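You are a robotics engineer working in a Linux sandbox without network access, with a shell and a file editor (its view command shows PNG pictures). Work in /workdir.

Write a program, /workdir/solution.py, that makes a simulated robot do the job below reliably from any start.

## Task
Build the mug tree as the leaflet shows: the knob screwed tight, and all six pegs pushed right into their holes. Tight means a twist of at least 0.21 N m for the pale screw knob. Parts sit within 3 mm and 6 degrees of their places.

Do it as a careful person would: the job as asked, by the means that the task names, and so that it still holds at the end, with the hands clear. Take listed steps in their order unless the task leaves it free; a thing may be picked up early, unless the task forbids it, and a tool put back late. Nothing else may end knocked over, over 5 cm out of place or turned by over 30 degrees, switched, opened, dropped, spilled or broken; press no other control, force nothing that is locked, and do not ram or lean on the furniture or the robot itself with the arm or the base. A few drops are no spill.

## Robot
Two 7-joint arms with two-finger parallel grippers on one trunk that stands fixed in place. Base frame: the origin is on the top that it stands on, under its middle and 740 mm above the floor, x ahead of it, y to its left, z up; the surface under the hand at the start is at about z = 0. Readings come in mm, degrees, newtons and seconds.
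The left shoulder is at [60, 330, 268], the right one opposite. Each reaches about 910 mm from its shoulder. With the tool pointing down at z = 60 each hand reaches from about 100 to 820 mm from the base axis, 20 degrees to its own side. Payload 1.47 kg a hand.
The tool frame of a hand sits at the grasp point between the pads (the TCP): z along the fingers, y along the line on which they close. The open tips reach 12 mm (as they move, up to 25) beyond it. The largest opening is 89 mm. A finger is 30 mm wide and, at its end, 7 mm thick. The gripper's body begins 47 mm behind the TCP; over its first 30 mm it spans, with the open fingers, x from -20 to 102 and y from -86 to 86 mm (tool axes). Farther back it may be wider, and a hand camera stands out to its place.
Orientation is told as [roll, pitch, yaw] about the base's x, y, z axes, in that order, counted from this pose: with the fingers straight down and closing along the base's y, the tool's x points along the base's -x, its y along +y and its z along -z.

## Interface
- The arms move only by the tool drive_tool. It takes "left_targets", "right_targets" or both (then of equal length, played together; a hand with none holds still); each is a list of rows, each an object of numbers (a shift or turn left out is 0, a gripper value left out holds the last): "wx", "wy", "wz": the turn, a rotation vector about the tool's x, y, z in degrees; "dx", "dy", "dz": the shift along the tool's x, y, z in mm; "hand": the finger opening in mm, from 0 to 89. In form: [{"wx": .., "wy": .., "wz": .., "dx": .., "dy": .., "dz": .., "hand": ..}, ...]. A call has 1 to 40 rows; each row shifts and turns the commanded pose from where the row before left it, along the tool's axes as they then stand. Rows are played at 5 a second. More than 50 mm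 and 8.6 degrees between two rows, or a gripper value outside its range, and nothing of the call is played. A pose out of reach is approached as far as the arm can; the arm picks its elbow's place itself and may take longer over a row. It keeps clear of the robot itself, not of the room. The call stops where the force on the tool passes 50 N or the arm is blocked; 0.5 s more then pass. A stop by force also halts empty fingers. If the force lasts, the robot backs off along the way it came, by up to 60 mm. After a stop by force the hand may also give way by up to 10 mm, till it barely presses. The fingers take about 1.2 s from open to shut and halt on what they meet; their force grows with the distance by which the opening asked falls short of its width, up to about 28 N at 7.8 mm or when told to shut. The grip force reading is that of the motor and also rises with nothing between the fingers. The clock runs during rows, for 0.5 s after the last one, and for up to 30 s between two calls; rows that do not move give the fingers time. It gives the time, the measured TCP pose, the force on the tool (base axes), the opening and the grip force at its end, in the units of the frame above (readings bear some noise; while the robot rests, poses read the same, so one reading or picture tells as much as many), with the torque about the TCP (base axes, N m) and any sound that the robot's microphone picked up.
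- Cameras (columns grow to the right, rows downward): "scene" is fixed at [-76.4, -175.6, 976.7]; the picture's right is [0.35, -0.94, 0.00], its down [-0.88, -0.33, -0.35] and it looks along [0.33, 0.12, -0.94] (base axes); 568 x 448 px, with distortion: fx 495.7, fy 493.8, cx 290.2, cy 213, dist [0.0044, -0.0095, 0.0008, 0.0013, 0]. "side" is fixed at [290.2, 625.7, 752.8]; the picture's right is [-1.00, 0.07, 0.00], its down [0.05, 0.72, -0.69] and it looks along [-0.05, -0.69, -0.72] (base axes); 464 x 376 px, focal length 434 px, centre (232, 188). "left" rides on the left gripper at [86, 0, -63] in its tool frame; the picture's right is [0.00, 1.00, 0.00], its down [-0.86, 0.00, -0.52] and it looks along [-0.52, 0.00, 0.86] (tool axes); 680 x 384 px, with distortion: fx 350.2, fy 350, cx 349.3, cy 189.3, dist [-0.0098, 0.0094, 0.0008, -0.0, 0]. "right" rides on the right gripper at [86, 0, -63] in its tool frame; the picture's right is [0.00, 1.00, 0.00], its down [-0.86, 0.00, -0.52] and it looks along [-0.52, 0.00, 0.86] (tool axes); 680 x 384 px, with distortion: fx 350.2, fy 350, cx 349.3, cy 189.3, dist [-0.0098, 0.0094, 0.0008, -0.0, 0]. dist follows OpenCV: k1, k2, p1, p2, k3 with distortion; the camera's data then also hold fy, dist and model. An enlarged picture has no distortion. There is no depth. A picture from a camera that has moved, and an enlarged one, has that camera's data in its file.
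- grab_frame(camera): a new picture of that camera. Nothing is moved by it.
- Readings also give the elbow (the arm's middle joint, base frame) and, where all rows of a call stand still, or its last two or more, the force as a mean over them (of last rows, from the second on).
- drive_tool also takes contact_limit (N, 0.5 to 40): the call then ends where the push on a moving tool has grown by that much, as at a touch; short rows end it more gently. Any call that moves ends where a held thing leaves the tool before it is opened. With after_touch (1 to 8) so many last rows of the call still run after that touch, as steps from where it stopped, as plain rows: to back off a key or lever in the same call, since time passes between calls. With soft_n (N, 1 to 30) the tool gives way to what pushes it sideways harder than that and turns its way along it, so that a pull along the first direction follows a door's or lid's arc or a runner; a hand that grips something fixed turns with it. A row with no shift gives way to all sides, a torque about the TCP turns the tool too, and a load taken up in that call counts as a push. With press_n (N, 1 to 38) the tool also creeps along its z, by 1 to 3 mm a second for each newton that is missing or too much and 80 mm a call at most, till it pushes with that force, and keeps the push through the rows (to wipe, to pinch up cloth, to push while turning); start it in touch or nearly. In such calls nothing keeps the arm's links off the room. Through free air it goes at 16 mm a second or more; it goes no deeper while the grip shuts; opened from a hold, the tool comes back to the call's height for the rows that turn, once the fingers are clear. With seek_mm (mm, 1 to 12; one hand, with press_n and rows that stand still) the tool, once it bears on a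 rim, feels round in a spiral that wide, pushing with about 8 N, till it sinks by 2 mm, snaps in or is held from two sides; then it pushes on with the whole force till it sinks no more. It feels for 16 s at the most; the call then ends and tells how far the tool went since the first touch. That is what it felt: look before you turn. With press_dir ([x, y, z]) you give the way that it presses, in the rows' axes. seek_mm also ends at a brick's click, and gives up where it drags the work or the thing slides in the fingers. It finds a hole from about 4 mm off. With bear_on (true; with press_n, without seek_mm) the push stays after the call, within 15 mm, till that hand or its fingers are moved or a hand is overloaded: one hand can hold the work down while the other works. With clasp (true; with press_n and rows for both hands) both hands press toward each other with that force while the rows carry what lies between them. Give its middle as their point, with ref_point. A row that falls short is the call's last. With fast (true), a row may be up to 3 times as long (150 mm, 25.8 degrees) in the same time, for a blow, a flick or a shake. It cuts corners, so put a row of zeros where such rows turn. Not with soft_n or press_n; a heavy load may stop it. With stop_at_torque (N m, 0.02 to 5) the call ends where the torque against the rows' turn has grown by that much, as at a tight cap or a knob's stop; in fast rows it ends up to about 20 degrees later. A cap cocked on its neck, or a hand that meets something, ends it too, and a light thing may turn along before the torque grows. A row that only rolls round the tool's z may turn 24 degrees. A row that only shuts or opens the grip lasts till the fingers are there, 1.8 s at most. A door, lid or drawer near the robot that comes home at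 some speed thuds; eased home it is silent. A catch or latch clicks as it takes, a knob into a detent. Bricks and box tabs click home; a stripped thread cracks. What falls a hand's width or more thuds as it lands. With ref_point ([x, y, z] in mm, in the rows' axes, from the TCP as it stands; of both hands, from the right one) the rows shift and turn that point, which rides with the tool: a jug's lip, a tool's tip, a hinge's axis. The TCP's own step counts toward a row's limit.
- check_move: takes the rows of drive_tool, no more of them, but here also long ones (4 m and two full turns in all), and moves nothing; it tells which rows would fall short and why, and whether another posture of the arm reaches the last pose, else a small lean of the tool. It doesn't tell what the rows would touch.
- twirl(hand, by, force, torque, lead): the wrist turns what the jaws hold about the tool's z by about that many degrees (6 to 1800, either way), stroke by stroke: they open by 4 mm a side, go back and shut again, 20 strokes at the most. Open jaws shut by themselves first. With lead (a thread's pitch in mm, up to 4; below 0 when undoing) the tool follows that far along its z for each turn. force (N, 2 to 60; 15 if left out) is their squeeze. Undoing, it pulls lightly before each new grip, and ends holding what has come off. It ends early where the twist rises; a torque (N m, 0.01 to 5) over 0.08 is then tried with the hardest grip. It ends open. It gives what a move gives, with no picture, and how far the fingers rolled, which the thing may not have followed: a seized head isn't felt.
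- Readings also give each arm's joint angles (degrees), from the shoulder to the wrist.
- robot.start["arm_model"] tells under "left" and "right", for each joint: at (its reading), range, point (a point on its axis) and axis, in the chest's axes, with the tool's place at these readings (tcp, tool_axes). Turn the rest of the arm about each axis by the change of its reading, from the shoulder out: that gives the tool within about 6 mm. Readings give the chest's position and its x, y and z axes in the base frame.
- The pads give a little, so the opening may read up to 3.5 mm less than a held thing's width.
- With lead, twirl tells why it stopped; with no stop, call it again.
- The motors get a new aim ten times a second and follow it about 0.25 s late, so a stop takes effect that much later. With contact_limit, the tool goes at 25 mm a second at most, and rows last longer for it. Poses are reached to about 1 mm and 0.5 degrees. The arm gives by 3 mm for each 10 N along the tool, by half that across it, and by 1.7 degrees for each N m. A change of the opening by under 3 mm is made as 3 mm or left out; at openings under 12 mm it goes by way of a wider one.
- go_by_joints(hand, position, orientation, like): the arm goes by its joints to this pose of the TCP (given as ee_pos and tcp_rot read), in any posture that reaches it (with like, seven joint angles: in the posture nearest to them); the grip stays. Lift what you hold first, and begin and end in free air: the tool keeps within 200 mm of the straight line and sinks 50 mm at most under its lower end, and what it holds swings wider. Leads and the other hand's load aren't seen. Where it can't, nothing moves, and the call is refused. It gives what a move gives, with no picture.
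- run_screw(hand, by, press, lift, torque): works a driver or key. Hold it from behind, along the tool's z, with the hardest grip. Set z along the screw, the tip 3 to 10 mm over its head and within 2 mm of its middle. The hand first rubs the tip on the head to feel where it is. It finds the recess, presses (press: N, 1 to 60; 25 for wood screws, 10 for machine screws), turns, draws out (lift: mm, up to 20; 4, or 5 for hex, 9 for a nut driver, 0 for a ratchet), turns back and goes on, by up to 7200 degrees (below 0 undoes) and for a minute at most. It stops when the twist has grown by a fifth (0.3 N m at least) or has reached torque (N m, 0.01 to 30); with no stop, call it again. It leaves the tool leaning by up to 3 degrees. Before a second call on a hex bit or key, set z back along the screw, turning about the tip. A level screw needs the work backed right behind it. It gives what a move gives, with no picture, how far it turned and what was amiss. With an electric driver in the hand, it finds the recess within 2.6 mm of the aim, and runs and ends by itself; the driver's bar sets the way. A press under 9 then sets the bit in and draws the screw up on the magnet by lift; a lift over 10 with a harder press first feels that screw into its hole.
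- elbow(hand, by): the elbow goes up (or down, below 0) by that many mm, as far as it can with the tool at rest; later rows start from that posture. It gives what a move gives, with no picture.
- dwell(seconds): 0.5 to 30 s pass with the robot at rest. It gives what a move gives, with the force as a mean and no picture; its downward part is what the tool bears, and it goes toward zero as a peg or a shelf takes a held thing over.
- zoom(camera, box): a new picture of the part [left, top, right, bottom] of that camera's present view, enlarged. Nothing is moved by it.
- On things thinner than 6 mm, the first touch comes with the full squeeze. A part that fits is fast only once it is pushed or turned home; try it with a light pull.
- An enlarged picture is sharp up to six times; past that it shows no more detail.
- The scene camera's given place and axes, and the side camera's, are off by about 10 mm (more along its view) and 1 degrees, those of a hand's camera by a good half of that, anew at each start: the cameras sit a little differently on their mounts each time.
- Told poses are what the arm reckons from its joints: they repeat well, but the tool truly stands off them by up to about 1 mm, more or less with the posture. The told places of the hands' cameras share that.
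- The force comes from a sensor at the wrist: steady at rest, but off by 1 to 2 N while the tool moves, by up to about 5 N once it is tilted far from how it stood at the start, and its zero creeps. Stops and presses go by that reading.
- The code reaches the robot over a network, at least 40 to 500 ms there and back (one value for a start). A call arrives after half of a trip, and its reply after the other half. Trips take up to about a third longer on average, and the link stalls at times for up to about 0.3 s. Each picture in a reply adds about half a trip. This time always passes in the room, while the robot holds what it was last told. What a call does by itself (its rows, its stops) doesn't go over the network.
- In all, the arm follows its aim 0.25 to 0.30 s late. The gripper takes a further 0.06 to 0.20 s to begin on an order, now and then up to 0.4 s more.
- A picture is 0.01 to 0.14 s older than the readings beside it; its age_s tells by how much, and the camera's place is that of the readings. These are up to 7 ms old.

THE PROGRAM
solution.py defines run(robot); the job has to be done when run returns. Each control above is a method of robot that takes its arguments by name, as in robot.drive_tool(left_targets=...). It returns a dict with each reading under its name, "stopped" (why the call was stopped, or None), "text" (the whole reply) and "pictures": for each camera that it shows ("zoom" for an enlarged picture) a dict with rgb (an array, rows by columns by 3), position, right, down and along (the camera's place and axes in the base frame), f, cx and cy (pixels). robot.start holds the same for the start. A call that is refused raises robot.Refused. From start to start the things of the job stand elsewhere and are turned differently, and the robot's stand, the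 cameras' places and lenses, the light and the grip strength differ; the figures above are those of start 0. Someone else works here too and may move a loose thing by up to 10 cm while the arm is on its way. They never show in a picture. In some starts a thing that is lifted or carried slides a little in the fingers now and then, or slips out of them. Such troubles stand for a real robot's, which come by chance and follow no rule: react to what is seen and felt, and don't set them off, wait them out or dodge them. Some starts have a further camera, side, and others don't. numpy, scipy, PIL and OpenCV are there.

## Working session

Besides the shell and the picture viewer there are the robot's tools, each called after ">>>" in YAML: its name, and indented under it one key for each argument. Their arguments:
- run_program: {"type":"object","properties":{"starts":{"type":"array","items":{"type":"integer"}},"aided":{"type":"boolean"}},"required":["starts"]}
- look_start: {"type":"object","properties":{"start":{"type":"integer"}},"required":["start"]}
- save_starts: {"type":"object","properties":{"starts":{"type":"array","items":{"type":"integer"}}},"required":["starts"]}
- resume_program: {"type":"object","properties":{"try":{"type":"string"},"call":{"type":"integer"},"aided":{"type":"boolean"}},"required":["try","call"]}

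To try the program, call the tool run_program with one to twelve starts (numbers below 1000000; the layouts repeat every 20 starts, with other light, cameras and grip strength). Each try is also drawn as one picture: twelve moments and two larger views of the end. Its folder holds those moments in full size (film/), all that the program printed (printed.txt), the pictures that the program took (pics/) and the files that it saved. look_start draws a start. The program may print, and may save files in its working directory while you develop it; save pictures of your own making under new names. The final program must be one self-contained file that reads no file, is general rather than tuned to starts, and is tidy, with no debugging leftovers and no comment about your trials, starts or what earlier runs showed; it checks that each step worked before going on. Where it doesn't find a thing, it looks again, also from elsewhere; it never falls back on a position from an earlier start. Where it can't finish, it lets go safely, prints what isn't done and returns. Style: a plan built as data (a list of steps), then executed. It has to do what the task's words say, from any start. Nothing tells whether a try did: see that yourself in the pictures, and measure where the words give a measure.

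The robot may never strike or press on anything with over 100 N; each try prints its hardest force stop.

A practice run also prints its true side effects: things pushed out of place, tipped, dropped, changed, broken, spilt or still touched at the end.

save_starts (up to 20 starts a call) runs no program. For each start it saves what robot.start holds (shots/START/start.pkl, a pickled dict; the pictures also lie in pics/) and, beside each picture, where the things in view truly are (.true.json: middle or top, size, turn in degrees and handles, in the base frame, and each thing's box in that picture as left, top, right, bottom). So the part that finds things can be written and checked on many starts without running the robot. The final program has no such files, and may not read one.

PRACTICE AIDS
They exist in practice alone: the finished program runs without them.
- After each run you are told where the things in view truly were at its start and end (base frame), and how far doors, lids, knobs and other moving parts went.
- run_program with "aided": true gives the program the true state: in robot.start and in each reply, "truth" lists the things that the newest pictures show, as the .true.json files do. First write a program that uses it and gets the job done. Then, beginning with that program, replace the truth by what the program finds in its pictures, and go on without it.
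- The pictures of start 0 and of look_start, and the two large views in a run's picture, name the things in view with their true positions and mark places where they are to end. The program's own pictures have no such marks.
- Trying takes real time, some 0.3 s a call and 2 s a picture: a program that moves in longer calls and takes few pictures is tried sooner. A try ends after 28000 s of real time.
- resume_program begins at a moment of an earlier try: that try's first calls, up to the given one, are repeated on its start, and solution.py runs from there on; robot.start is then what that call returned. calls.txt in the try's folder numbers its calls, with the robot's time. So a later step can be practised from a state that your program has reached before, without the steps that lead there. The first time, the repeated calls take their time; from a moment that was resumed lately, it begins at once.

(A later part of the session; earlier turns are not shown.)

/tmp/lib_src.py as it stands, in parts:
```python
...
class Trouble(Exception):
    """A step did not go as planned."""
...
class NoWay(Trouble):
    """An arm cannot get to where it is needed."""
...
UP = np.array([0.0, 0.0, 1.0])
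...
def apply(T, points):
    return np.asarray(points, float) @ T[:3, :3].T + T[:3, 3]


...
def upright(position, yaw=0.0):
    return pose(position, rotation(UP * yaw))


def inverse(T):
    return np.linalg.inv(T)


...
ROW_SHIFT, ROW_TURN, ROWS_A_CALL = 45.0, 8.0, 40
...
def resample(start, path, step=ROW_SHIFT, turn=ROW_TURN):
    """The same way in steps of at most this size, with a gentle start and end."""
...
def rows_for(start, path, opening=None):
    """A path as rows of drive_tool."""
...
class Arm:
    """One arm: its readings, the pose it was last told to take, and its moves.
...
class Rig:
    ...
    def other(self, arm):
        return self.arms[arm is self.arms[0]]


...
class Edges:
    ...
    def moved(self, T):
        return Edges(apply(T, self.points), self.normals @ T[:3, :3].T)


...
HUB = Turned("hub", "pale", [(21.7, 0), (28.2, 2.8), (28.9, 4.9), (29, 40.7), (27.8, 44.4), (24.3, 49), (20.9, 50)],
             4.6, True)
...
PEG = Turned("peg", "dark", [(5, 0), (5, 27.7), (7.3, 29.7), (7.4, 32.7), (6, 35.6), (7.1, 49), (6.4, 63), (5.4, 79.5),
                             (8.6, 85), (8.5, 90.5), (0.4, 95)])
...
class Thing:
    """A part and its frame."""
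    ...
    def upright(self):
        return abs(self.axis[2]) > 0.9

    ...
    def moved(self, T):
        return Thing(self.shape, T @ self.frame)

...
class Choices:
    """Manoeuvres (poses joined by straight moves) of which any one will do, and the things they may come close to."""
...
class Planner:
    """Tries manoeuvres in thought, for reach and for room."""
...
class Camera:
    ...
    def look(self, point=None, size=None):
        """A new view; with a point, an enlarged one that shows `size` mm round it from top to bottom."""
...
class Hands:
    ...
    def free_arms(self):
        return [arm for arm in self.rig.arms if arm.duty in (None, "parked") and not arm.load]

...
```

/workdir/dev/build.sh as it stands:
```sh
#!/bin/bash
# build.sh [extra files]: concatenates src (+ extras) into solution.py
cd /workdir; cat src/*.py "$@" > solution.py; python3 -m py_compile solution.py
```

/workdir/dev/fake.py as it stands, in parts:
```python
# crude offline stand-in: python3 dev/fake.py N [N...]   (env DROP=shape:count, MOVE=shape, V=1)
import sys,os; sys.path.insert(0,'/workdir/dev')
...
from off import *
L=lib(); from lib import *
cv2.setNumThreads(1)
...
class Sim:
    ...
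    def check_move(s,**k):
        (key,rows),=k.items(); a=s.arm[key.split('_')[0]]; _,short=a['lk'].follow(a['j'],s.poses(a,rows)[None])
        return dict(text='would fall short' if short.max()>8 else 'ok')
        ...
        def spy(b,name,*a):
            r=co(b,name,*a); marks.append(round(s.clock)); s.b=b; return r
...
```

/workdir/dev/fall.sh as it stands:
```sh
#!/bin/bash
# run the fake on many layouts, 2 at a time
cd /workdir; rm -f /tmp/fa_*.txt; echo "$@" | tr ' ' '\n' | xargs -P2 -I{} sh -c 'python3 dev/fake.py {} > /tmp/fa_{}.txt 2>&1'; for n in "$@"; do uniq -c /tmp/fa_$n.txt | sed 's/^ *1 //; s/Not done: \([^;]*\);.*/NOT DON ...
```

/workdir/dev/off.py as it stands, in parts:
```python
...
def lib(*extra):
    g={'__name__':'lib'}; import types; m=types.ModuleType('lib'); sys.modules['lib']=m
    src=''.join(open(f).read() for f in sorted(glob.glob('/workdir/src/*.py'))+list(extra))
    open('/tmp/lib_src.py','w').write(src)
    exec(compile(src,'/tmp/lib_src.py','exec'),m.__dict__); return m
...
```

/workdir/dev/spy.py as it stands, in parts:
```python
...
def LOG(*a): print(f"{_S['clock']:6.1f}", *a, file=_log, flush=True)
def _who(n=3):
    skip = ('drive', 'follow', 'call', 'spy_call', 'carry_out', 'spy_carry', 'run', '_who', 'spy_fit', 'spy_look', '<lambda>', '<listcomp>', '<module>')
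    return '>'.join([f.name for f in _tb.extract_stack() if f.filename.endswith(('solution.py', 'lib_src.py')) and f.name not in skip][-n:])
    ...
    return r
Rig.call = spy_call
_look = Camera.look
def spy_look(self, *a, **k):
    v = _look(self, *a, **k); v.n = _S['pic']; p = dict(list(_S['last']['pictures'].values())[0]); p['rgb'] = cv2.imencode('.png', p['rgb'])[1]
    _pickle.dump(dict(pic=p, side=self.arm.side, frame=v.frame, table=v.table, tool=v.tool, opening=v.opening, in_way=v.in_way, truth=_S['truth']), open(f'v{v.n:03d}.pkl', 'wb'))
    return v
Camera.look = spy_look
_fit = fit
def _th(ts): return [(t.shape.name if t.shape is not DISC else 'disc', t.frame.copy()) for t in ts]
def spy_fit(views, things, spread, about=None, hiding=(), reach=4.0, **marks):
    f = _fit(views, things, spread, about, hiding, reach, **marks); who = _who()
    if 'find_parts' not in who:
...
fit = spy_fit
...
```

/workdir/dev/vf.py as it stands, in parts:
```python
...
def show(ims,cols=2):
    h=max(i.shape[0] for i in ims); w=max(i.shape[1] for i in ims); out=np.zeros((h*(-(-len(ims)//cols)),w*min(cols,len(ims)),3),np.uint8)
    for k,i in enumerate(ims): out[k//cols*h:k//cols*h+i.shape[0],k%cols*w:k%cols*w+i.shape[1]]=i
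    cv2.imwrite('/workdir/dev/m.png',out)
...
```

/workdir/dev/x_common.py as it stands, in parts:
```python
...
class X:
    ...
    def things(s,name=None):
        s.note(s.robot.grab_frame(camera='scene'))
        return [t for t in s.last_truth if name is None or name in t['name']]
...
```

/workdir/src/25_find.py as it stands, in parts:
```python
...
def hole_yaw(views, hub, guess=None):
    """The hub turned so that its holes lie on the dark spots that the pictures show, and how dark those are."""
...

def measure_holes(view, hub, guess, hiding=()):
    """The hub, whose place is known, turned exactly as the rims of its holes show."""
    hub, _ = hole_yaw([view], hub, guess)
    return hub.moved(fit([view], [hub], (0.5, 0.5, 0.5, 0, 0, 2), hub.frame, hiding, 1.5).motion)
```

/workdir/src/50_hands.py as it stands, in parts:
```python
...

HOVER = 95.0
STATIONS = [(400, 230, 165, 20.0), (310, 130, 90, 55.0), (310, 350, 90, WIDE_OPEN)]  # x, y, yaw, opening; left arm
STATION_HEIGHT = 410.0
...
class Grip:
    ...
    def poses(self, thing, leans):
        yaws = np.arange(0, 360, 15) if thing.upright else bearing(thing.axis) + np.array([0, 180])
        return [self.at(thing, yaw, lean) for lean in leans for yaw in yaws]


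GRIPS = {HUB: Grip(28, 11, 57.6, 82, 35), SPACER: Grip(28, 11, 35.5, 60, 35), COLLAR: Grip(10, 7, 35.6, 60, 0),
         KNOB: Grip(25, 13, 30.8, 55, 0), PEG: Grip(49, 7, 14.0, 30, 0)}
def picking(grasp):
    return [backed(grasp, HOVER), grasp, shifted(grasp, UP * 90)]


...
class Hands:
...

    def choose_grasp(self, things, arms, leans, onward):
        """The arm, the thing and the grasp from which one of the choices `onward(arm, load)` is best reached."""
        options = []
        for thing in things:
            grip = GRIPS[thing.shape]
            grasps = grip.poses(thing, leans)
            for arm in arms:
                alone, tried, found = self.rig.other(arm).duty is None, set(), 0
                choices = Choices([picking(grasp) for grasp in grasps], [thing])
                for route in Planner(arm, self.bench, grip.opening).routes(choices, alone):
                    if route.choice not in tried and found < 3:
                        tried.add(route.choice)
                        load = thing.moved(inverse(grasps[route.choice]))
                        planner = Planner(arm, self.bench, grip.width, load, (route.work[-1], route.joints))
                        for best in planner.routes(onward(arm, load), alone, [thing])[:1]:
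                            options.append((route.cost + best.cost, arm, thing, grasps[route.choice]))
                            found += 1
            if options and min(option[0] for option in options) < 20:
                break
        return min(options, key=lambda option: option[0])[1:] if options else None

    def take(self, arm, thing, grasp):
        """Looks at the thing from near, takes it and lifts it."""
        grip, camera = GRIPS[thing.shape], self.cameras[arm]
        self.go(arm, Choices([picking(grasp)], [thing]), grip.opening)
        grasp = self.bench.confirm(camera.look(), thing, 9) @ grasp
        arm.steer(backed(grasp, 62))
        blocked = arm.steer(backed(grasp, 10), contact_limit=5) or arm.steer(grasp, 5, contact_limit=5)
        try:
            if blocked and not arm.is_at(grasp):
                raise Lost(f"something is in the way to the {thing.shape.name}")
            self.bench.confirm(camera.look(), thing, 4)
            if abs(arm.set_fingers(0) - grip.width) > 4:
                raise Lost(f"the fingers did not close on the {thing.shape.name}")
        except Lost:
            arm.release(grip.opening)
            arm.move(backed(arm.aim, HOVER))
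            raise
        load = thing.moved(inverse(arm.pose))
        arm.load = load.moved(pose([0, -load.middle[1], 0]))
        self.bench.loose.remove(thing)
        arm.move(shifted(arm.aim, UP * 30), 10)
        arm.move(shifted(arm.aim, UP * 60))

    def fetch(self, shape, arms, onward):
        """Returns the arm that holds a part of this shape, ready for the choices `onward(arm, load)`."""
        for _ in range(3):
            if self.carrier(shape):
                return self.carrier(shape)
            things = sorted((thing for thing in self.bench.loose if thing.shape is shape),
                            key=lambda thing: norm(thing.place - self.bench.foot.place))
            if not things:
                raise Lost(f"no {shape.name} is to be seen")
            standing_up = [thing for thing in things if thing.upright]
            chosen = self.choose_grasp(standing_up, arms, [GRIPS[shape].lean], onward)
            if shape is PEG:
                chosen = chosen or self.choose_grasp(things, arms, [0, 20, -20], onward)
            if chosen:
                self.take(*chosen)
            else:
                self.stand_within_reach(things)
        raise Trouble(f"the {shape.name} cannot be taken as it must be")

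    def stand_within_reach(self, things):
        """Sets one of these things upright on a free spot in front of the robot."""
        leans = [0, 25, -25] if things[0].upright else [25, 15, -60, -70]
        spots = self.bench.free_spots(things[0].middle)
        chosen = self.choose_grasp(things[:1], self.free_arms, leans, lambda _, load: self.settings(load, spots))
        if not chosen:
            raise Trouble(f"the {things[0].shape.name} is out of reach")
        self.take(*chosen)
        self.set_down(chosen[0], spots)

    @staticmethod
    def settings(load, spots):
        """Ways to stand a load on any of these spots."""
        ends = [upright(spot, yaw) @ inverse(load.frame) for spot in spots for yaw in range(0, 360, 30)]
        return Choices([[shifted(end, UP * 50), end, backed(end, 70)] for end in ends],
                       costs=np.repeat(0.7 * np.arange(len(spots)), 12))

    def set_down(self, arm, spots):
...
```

View /workdir/runs/016_start1/film.png

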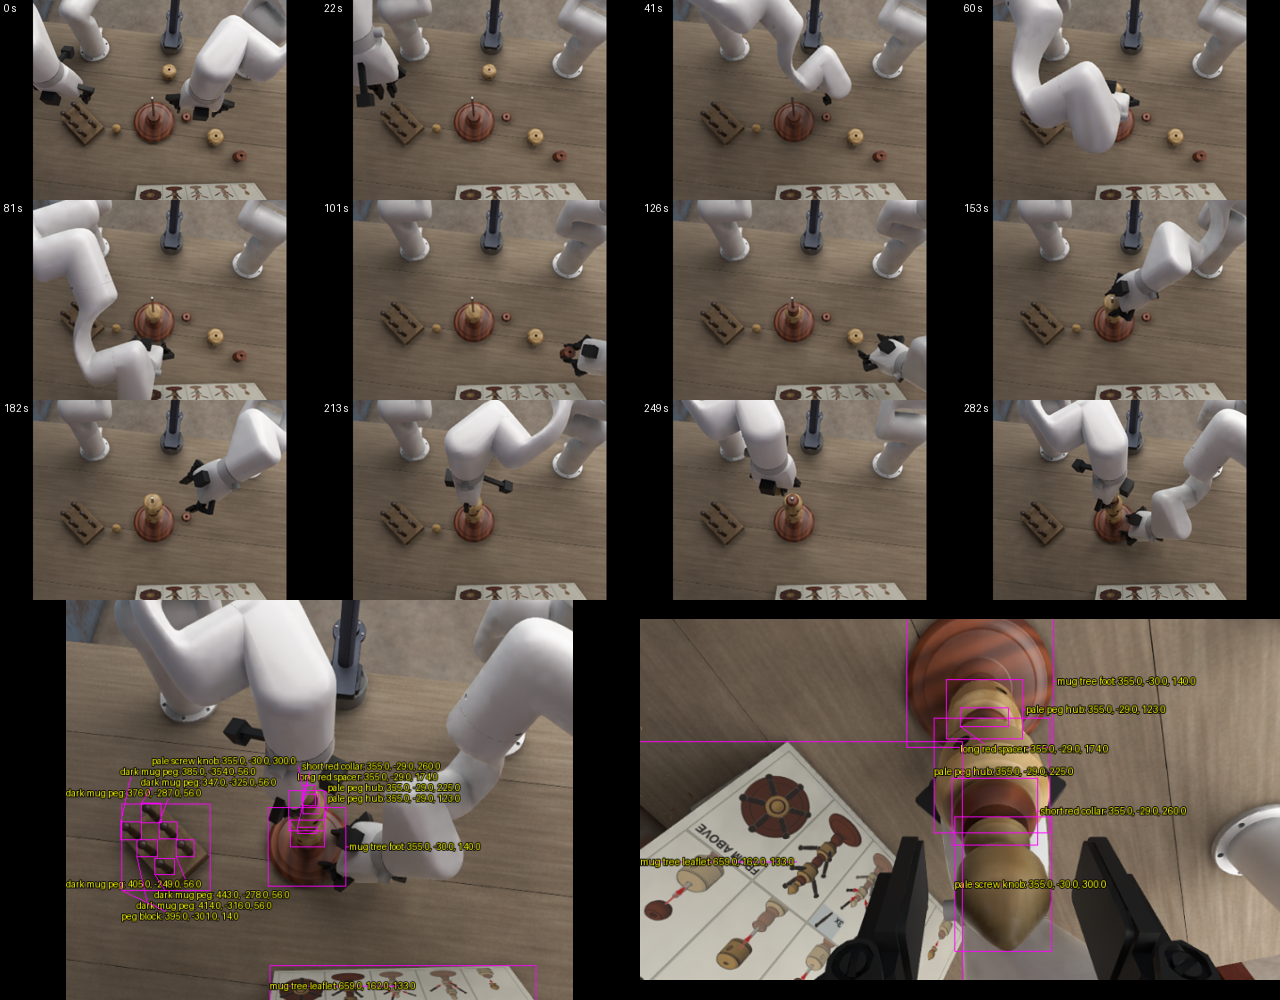

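```bash
cd /workdir && python3 - <<'E'
import re
p='src/50_hands.py'; s=open(p).read()
a=s.index("    def choose_grasp(self"); b=s.index("    def take(self")
s=s[:a]+'''    def grasp_options(self, things, arms, leans, onward):
        """Yields arm, thing and grasp wherever one of the choices `onward(arm, load)` can follow, the best first."""
        alone = {arm: self.rig.other(arm).duty in (None, "parked") for arm in arms}
        queue = []
        for thing, arm in itertools.product(things, arms):
            grasps = GRIPS[thing.shape].poses(thing, leans)
            choices = Choices([picking(grasp) for grasp in grasps], [thing])
            routes = Planner(arm, self.bench, GRIPS[thing.shape].opening).routes(choices, alone[arm])
            queue += [(route.cost + USUAL_COST, arm, thing, grasps[choice], route)
                      for choice, route in {route.choice: route for route in routes[::-1]}.items()]
        while queue:
            queue.sort(key=lambda option: -option[0])
            _, arm, thing, grasp, route = queue.pop()
            if route is None:
                yield arm, thing, grasp
                continue
            load = thing.moved(inverse(grasp))
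            planner = Planner(arm, self.bench, GRIPS[thing.shape].width, load, (route.work[-1], route.joints))
            for best in planner.routes(onward(arm, load), alone[arm], [thing])[:1]:
                queue.append((route.cost + best.cost, arm, thing, grasp, None))

    def take_any(self, *what):
        """Takes a thing by the first of the grasp options that the robot can do. Returns the arm, or None."""
        for arm, thing, grasp in itertools.islice(self.grasp_options(*what), 12):
            with contextlib.suppress(NoWay):
                self.take(arm, thing, grasp)
                return arm
        return None

'''+s[b:]
s=s.replace('''            chosen = self.choose_grasp(standing_up, arms, [GRIPS[shape].lean], onward)
            if shape is PEG:
                chosen = chosen or self.choose_grasp(things, arms, [0, 20, -20], onward)
            if chosen:
                self.take(*chosen)
            else:
                self.stand_within_reach(things)
''','''            if not (self.take_any(standing_up, arms, [GRIPS[shape].lean], onward)
                    or shape is PEG and self.take_any(things, arms, [0, 20, -20], onward)):
                self.stand_within_reach(things)
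''')
s=s.replace('''        chosen = self.choose_grasp(things[:1], self.free_arms, leans, lambda _, load: self.settings(load, spots))
        if not chosen:
            raise Trouble(f"the {things[0].shape.name} is out of reach")
        self.take(*chosen)
        self.set_down(chosen[0], spots)
''','''        arm = self.take_any(things[:1], self.free_arms, leans, lambda _, load: self.settings(load, spots))
        if arm is None:
            raise NoWay(f"the {things[0].shape.name} is out of reach")
        self.set_down(arm, spots)
''')
s=s.replace("HOVER = 95.0\n","HOVER, USUAL_COST = 95.0, 7.0\n")
open(p,'w').write(s)

p='src/25_find.py'; s=open(p).read()
a=s.index("def measure_holes")
s=s[:a]+'''def measure_holes(view, hub, guess, hiding=()):
    """The hub, whose place is known, turned exactly as the rims of its holes show."""
    hub, _ = hole_yaw([view], hub, guess)
    trials = [Thing(HUB, hub.frame @ upright(0, turn)) for turn in (-4, 0, 4)]
    fits = [(fit([view], [trial], (0.5, 0.5, 0.5, 0, 0, 2), trial.frame, hiding, 1.5), trial) for trial in trials]
    found, trial = max(fits, key=lambda pair: pair[0].agreement)
    return trial.moved(found.motion)
'''
open(p,'w').write(s)

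s=open('dev/spy.py').read()
s=s.replace("""Rig.call = spy_call
""","""Rig.call = spy_call
_can = Arm.can_follow
def spy_can(self, path):
    ok = _can(self, path)
    if not ok:
        rows = rows_for(self.aim, resample(self.aim, path, 100, 20)[:ROWS_A_CALL])
        LOG('REFUSED', self.side, _who(), path[-1][:3, 3], path[-1][:3, 2], len(rows), self.rig.robot.check_move(**{f"{self.side}_targets": rows})["text"][:500].replace('\\n', ' | '))
    return ok
Arm.can_follow = spy_can
""")
s=s.replace("'<listcomp>', '<module>')","'<listcomp>', '<module>', 'spy_can', 'take_any')")
open('dev/spy.py','w').write(s)
s=open('dev/fake.py').read()
s=s.replace("L=lib(); from lib import *","""if os.environ.get('SPY'): os.makedirs('/tmp/spy%s'%sys.argv[1],exist_ok=True); os.chdir('/tmp/spy%s'%sys.argv[1])
L=lib(*['/workdir/dev/spy.py']*bool(os.environ.get('SPY'))); from lib import *""")
open('dev/fake.py','w').write(s)
E
SPY=1 dev/fall.sh 1 3; grep -c . /tmp/spy1/log.txt; tail -3 /tmp/spy1/log.txt | cut -c1-200
```

```text
== layout 1 
[28, 65, 105, 141, 169, 214, 329, 386, 448, 504, 545, 597, 652, 661] real 35 cpu 35
   [28, 65, 105, 141, 169, 214, 329, 386, 448, 504, 545, 597, 652, 661] calls 386 pics 75 gap (4.3, 'right ball7 t=651') j3 112 pegerr [ 0.4  0.4  0.4  0.5  0.4  0.3] cpu 35
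== layout 3 
[28, 66, 98, 137, 172, 210, 328, 386, 439, 492, 531, 580, 632, 641] real 35 cpu 35
   [28, 66, 98, 137, 172, 210, 328, 386, 439, 492, 531, 580, 632, 641] calls 379 pics 75 gap (4.3, 'right ball7 t=376') j3 63 pegerr [ 0.5  0.3  0.4  0.5  0.3  0.3] cpu 35
544
 654.8 l withdraw>stand_off>move n3  p[354.6 -29.8 375.1] F[ 0.  0.  0.] tw-0.00 o55.0 J[46 -2  5 95  0 87 80]  
 658.2 l withdraw>park>travel n13  p[ 320.4  430.   410.3] F[ 0.  0.  0.] tw-0.00 o55.0 J[ 27 -43 -27 117 -18 102   3]  
 660.6 r withdraw>park>travel n8  p[ 319.8 -430.   409.9] F[ 0.  0.  0.] tw-0.00 o0.0 J[ 39 -48 -31 117 -23 105 100]  
```

```bash
cd /workdir && cat > dev/spy2.py <<'E'

# ======== extra peg pictures
def _after(name):
    f = getattr(Builder, name)
    def g(self, hub):
        f(self, hub); arm = self.free_arms[0]; self.cameras[arm].look(apply(self.half_in[0].frame, UP * 40), 110)
        LOG('   PEG expected', self.half_in[0].middle, [(t['centre'], t['tilt'], t['yaw']) for t in _S['truth'] if 'mug peg' in t['name'] and t['centre'][2] > 70])
    setattr(Builder, name, g)
_after('set_peg'); _after('push_home')
E
sed -i "s#L=lib(\*\['/workdir/dev/spy.py'\]\*#L=lib(*['/workdir/dev/spy.py','/workdir/dev/spy2.py']*#" dev/fake.py && SPY=1 dev/fall.sh 2 && dev/build.sh dev/spy.py dev/spy2.py; (dev/fall.sh 0 4 5 6 7 8 9 10 11 13 14 15 16 17 18 19 > /tmp/all.txt 2>&1 &)
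```

```text
== layout 2 
[28, 65, 98, 137, 165, 206, 324, 390, 444, 497, 545, 599, 651, 661] real 34 cpu 34
   [28, 65, 98, 137, 165, 206, 324, 390, 444, 497, 545, 599, 651, 661] calls 403 pics 88 gap (4.1, 'right ball7 t=381') j3 76 pegerr [ 0.5  0.5  0.6  0.5  0.5  0.5] cpu 34
```

>>> run_program:
  starts: [1,2,3,12]
  aided: true

```text
start 1: the program ran to its end; ended at 832 s after 463 calls; force stops 0; side effects: none; picture: runs/017_start1/film.png
truly, at the start (base frame, mm): mug tree foot middle [354.0, -30.0, 141.0], turned 1.0 degrees; pale peg hub middle [143.0, 4.0, 25.0], turned 130.0 degrees; dark mug peg middle [405.0, -249.0, 56.0], turned 53.0 degrees; dark mug peg middle [376.0, -287.0, 56.0], turned 53.0 degrees; dark mug peg middle [347.0, -325.0, 56.0], turned 53.0 degrees; pale peg hub middle [390.0, 203.0, 25.0], turned -22.0 degrees; dark mug peg middle [443.0, -278.0, 56.0], turned 53.0 degrees; dark mug peg middle [414.0, -316.0, 56.0], turned 53.0 degrees; dark mug peg middle [385.0, -354.0, 56.0], turned 53.0 degrees; long red spacer middle [450.0, 296.0, 26.0], turned -23.0 degrees; short red collar middle [322.0, 92.0, 10.0], turned -135.0 degrees; pale screw knob middle [402.0, -168.0, 24.0], turned 110.0 degrees; peg block middle [395.0, -301.0, 14.0], turned -127.0 degrees; mug tree leaflet middle [659.0, 162.0, 133.0], turned -82.0 degrees
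truly, at the end (base frame, mm): mug tree foot middle [353.0, -34.0, 141.0], turned 0.0 degrees; pale peg hub middle [353.0, -34.0, 225.0], turned 118.0 degrees; dark mug peg middle [405.0, -249.0, 56.0], turned 53.0 degrees; dark mug peg middle [376.0, -287.0, 56.0], turned 53.0 degrees; dark mug peg middle [347.0, -325.0, 56.0], turned 53.0 degrees; pale peg hub middle [353.0, -34.0, 123.0], turned -62.0 degrees; dark mug peg middle [443.0, -278.0, 56.0], turned 53.0 degrees; dark mug peg middle [414.0, -316.0, 56.0], turned 53.0 degrees; dark mug peg middle [385.0, -354.0, 56.0], turned 53.0 degrees; long red spacer middle [353.0, -34.0, 174.0], turned -83.0 degrees; short red collar middle [353.0, -34.0, 260.0], turned -113.0 degrees; pale screw knob middle [353.0, -34.0, 294.0], turned -130.0 degrees; peg block middle [395.0, -301.0, 14.0], turned -127.0 degrees
knob tight: the knob does not get tight
knob tight: the knob does not get tight
knob tight: the knob does not get tight
knob tight: the knob does not get tight
knob tight: the knob does not get tight
knob tight: the knob does not get tight
Not done: knob tight; lower peg 1; lower peg 2; lower peg 3; upper peg 1; upper peg 2; upper peg 3
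[28, 73, 118, 176, 216, 266, 817, 832] real 4739 cpu 27

start 2: the program ran to its end; ended at 1092 s after 561 calls; force stops 0; side effects: none; picture: runs/017_start2/film.png
truly, at the start (base frame, mm): mug tree foot middle [176.0, 29.0, 141.0], turned -25.0 degrees; pale peg hub middle [317.0, 204.0, 25.0], turned -143.0 degrees; dark mug peg middle [324.0, -182.0, 56.0], turned 101.0 degrees; dark mug peg middle [333.0, -230.0, 56.0], turned 101.0 degrees; dark mug peg middle [343.0, -277.0, 56.0], turned 101.0 degrees; pale peg hub middle [227.0, 305.0, 25.0], turned -142.0 degrees; dark mug peg middle [371.0, -173.0, 56.0], turned 101.0 degrees; dark mug peg middle [380.0, -220.0, 56.0], turned 101.0 degrees; dark mug peg middle [390.0, -267.0, 56.0], turned 101.0 degrees; long red spacer middle [239.0, 224.0, 26.0], turned 171.0 degrees; short red collar middle [428.0, 68.0, 10.0], turned -94.0 degrees; pale screw knob middle [454.0, -6.0, 24.0], turned 111.0 degrees; peg block middle [357.0, -225.0, 14.0], turned -79.0 degrees; mug tree leaflet middle [540.0, 342.0, 133.0], turned -74.0 degrees; round mallet middle [645.0, -490.0, 120.0], turned 90.0 degrees
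truly, at the end (base frame, mm): mug tree foot middle [174.0, 26.0, 141.0], turned -170.0 degrees; pale peg hub middle [174.0, 26.0, 123.0], turned 136.0 degrees; dark mug peg middle [161.0, -22.0, 143.0], turned 58.0 degrees; dark mug peg middle [126.0, 11.0, 245.0], turned -1.0 degrees; dark mug peg middle [210.0, -7.0, 245.0], turned 70.0 degrees; pale peg hub middle [173.0, 26.0, 225.0], turned 77.0 degrees; dark mug peg middle [138.0, 61.0, 143.0], turned -177.0 degrees; dark mug peg middle [185.0, 74.0, 245.0], turned 160.0 degrees; dark mug peg middle [221.0, 40.0, 143.0], turned 128.0 degrees; long red spacer middle [173.0, 26.0, 174.0], turned -15.0 degrees; short red collar middle [173.0, 26.0, 260.0], turned 180.0 degrees; pale screw knob middle [174.0, 26.0, 294.0], turned 90.0 degrees; mug tree leaflet middle [540.0, 342.0, 133.0], turned -74.0 degrees; peg block middle [357.0, -225.0, 14.0], turned -79.0 degrees
knob tight: the knob does not get tight
knob tight: the knob does not get tight
upper peg 1: the peg does not go into its hole
The mug tree is built.
[36, 88, 134, 185, 235, 289, 592, 670, 743, 820, 931, 1004, 1080, 1092] real 7293 cpu 50

start 3: the program ran to its end; ended at 805 s after 561 calls; force stops 1, the hardest at 50 N; side effects: none; picture: runs/017_start3/film.png
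truly, at the start (base frame, mm): mug tree foot middle [314.0, -1.0, 141.0], turned -102.0 degrees; pale peg hub middle [229.0, -208.0, 25.0], turned 150.0 degrees; dark mug peg middle [324.0, -198.0, 56.0], turned 91.0 degrees; dark mug peg middle [325.0, -246.0, 56.0], turned 91.0 degrees; dark mug peg middle [325.0, -294.0, 56.0], turned 91.0 degrees; pale peg hub middle [294.0, 298.0, 25.0], turned -164.0 degrees; dark mug peg middle [372.0, -198.0, 56.0], turned 91.0 degrees; dark mug peg middle [373.0, -246.0, 56.0], turned 91.0 degrees; dark mug peg middle [373.0, -294.0, 56.0], turned 91.0 degrees; long red spacer middle [225.0, 214.0, 26.0], turned -94.0 degrees; short red collar middle [172.0, 82.0, 10.0], turned -119.0 degrees; pale screw knob middle [504.0, -40.0, 24.0], turned 78.0 degrees; mug tree leaflet middle [541.0, 279.0, 133.0], turned -91.0 degrees; round mallet middle [595.0, -540.0, 120.0], turned 90.0 degrees; peg block middle [349.0, -246.0, 14.0], turned -89.0 degrees
truly, at the end (base frame, mm): mug tree foot middle [318.0, -1.0, 141.0], turned 42.0 degrees; pale peg hub middle [318.0, -1.0, 225.0], turned 5.0 degrees; dark mug peg middle [268.0, -5.0, 143.0], turned -157.0 degrees; dark mug peg middle [325.0, -246.0, 56.0], turned 91.0 degrees; dark mug peg middle [325.0, -294.0, 56.0], turned 91.0 degrees; pale peg hub middle [318.0, -1.0, 123.0], turned 65.0 degrees; dark mug peg middle [339.0, 44.0, 143.0], turned 133.0 degrees; dark mug peg middle [194.0, -22.0, 8.0], turned -31.0 degrees; dark mug peg middle [346.0, -41.0, 144.0], turned 65.0 degrees; long red spacer middle [318.0, -1.0, 174.0], turned -9.0 degrees; short red collar middle [318.0, -1.0, 260.0], turned 26.0 degrees; pale screw knob middle [318.0, -1.0, 294.0],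 turned -112.0 degrees; mug tree leaflet middle [541.0, 279.0, 133.0], turned -91.0 degrees; peg block middle [349.0, -246.0, 14.0], turned -89.0 degrees; round mallet middle [595.0, -540.0, 120.0], turned 90.0 degrees
upper hub onto the rod, its holes between the lower ones: the left arm was stopped on its way
knob tight: the knob does not get tight
knob tight: the right arm fell short
upper peg 1: the peg does not go into its hole
upper peg 1: the peg does not go into its hole
upper peg 1: the peg does not go into its hole
upper peg 1: the peg does not go into its hole
upper peg 1: the peg does not go into its hole
upper peg 1: the peg does not go into its hole
Not done: upper peg 1; upper peg 2; upper peg 3
[27, 69, 102, 175, 211, 250, 436, 494, 554, 608, 785, 805] real 4757 cpu 58

start 12: the program ran to its end; ended at 1102 s after 704 calls; force stops 1, the hardest at 50 N; side effects: none; picture: runs/017_start12/film.png
truly, at the start (base frame, mm): mug tree foot middle [201.0, 0.0, 141.0], turned 114.0 degrees; pale peg hub middle [269.0, 179.0, 25.0], turned 79.0 degrees; dark mug peg middle [335.0, -270.0, 56.0], turned 94.0 degrees; dark mug peg middle [338.0, -318.0, 56.0], turned 94.0 degrees; dark mug peg middle [342.0, -366.0, 56.0], turned 94.0 degrees; pale peg hub middle [418.0, 62.0, 25.0], turned 3.0 degrees; dark mug peg middle [383.0, -267.0, 56.0], turned 94.0 degrees; dark mug peg middle [386.0, -315.0, 56.0], turned 94.0 degrees; dark mug peg middle [390.0, -363.0, 56.0], turned 94.0 degrees; long red spacer middle [194.0, 227.0, 26.0], turned 99.0 degrees; short red collar middle [435.0, -59.0, 10.0], turned -59.0 degrees; pale screw knob middle [359.0, -91.0, 24.0], turned 80.0 degrees; peg block middle [362.0, -316.0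, 14.0], turned -86.0 degrees; mug tree leaflet middle [649.0, 123.0, 133.0], turned -81.0 degrees
truly, at the end (base frame, mm): mug tree foot middle [198.0, 1.0, 141.0], turned -40.0 degrees; pale peg hub middle [199.0, 1.0, 123.0], turned -94.0 degrees; dark mug peg middle [240.0, -27.0, 245.0], turned 78.0 degrees; dark mug peg middle [154.0, -21.0, 245.0], turned 8.0 degrees; dark mug peg middle [195.0, -48.0, 143.0], turned 104.0 degrees; pale peg hub middle [199.0, 1.0, 225.0], turned -154.0 degrees; dark mug peg middle [202.0, 50.0, 245.0], turned -177.0 degrees; dark mug peg middle [243.0, 22.0, 143.0], turned 158.0 degrees; dark mug peg middle [158.0, 29.0, 143.0], turned 98.0 degrees; long red spacer middle [199.0, 1.0, 174.0], turned -17.0 degrees; short red collar middle [199.0, 1.0, 260.0], turned -174.0 degrees; pale screw knob middle [198.0, 1.0, 294.0], turned -7.0 degrees; peg block middle [363.0, -316.0, 14.0], turned -86.0 degrees
lower hub onto the rod: the hub binds on the rod
upper hub onto the rod, its holes between the lower ones: the hub is not where it was
knob tight: the knob does not get tight
knob tight: the knob does not get tight
knob tight: the knob does not get tight
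knob tight: the knob does not get tight
The mug tree is built.
[27, 103, 149, 240, 277, 318, 742, 806, 865, 922, 976, 1035, 1092, 1102] real 7553 cpu 56
```

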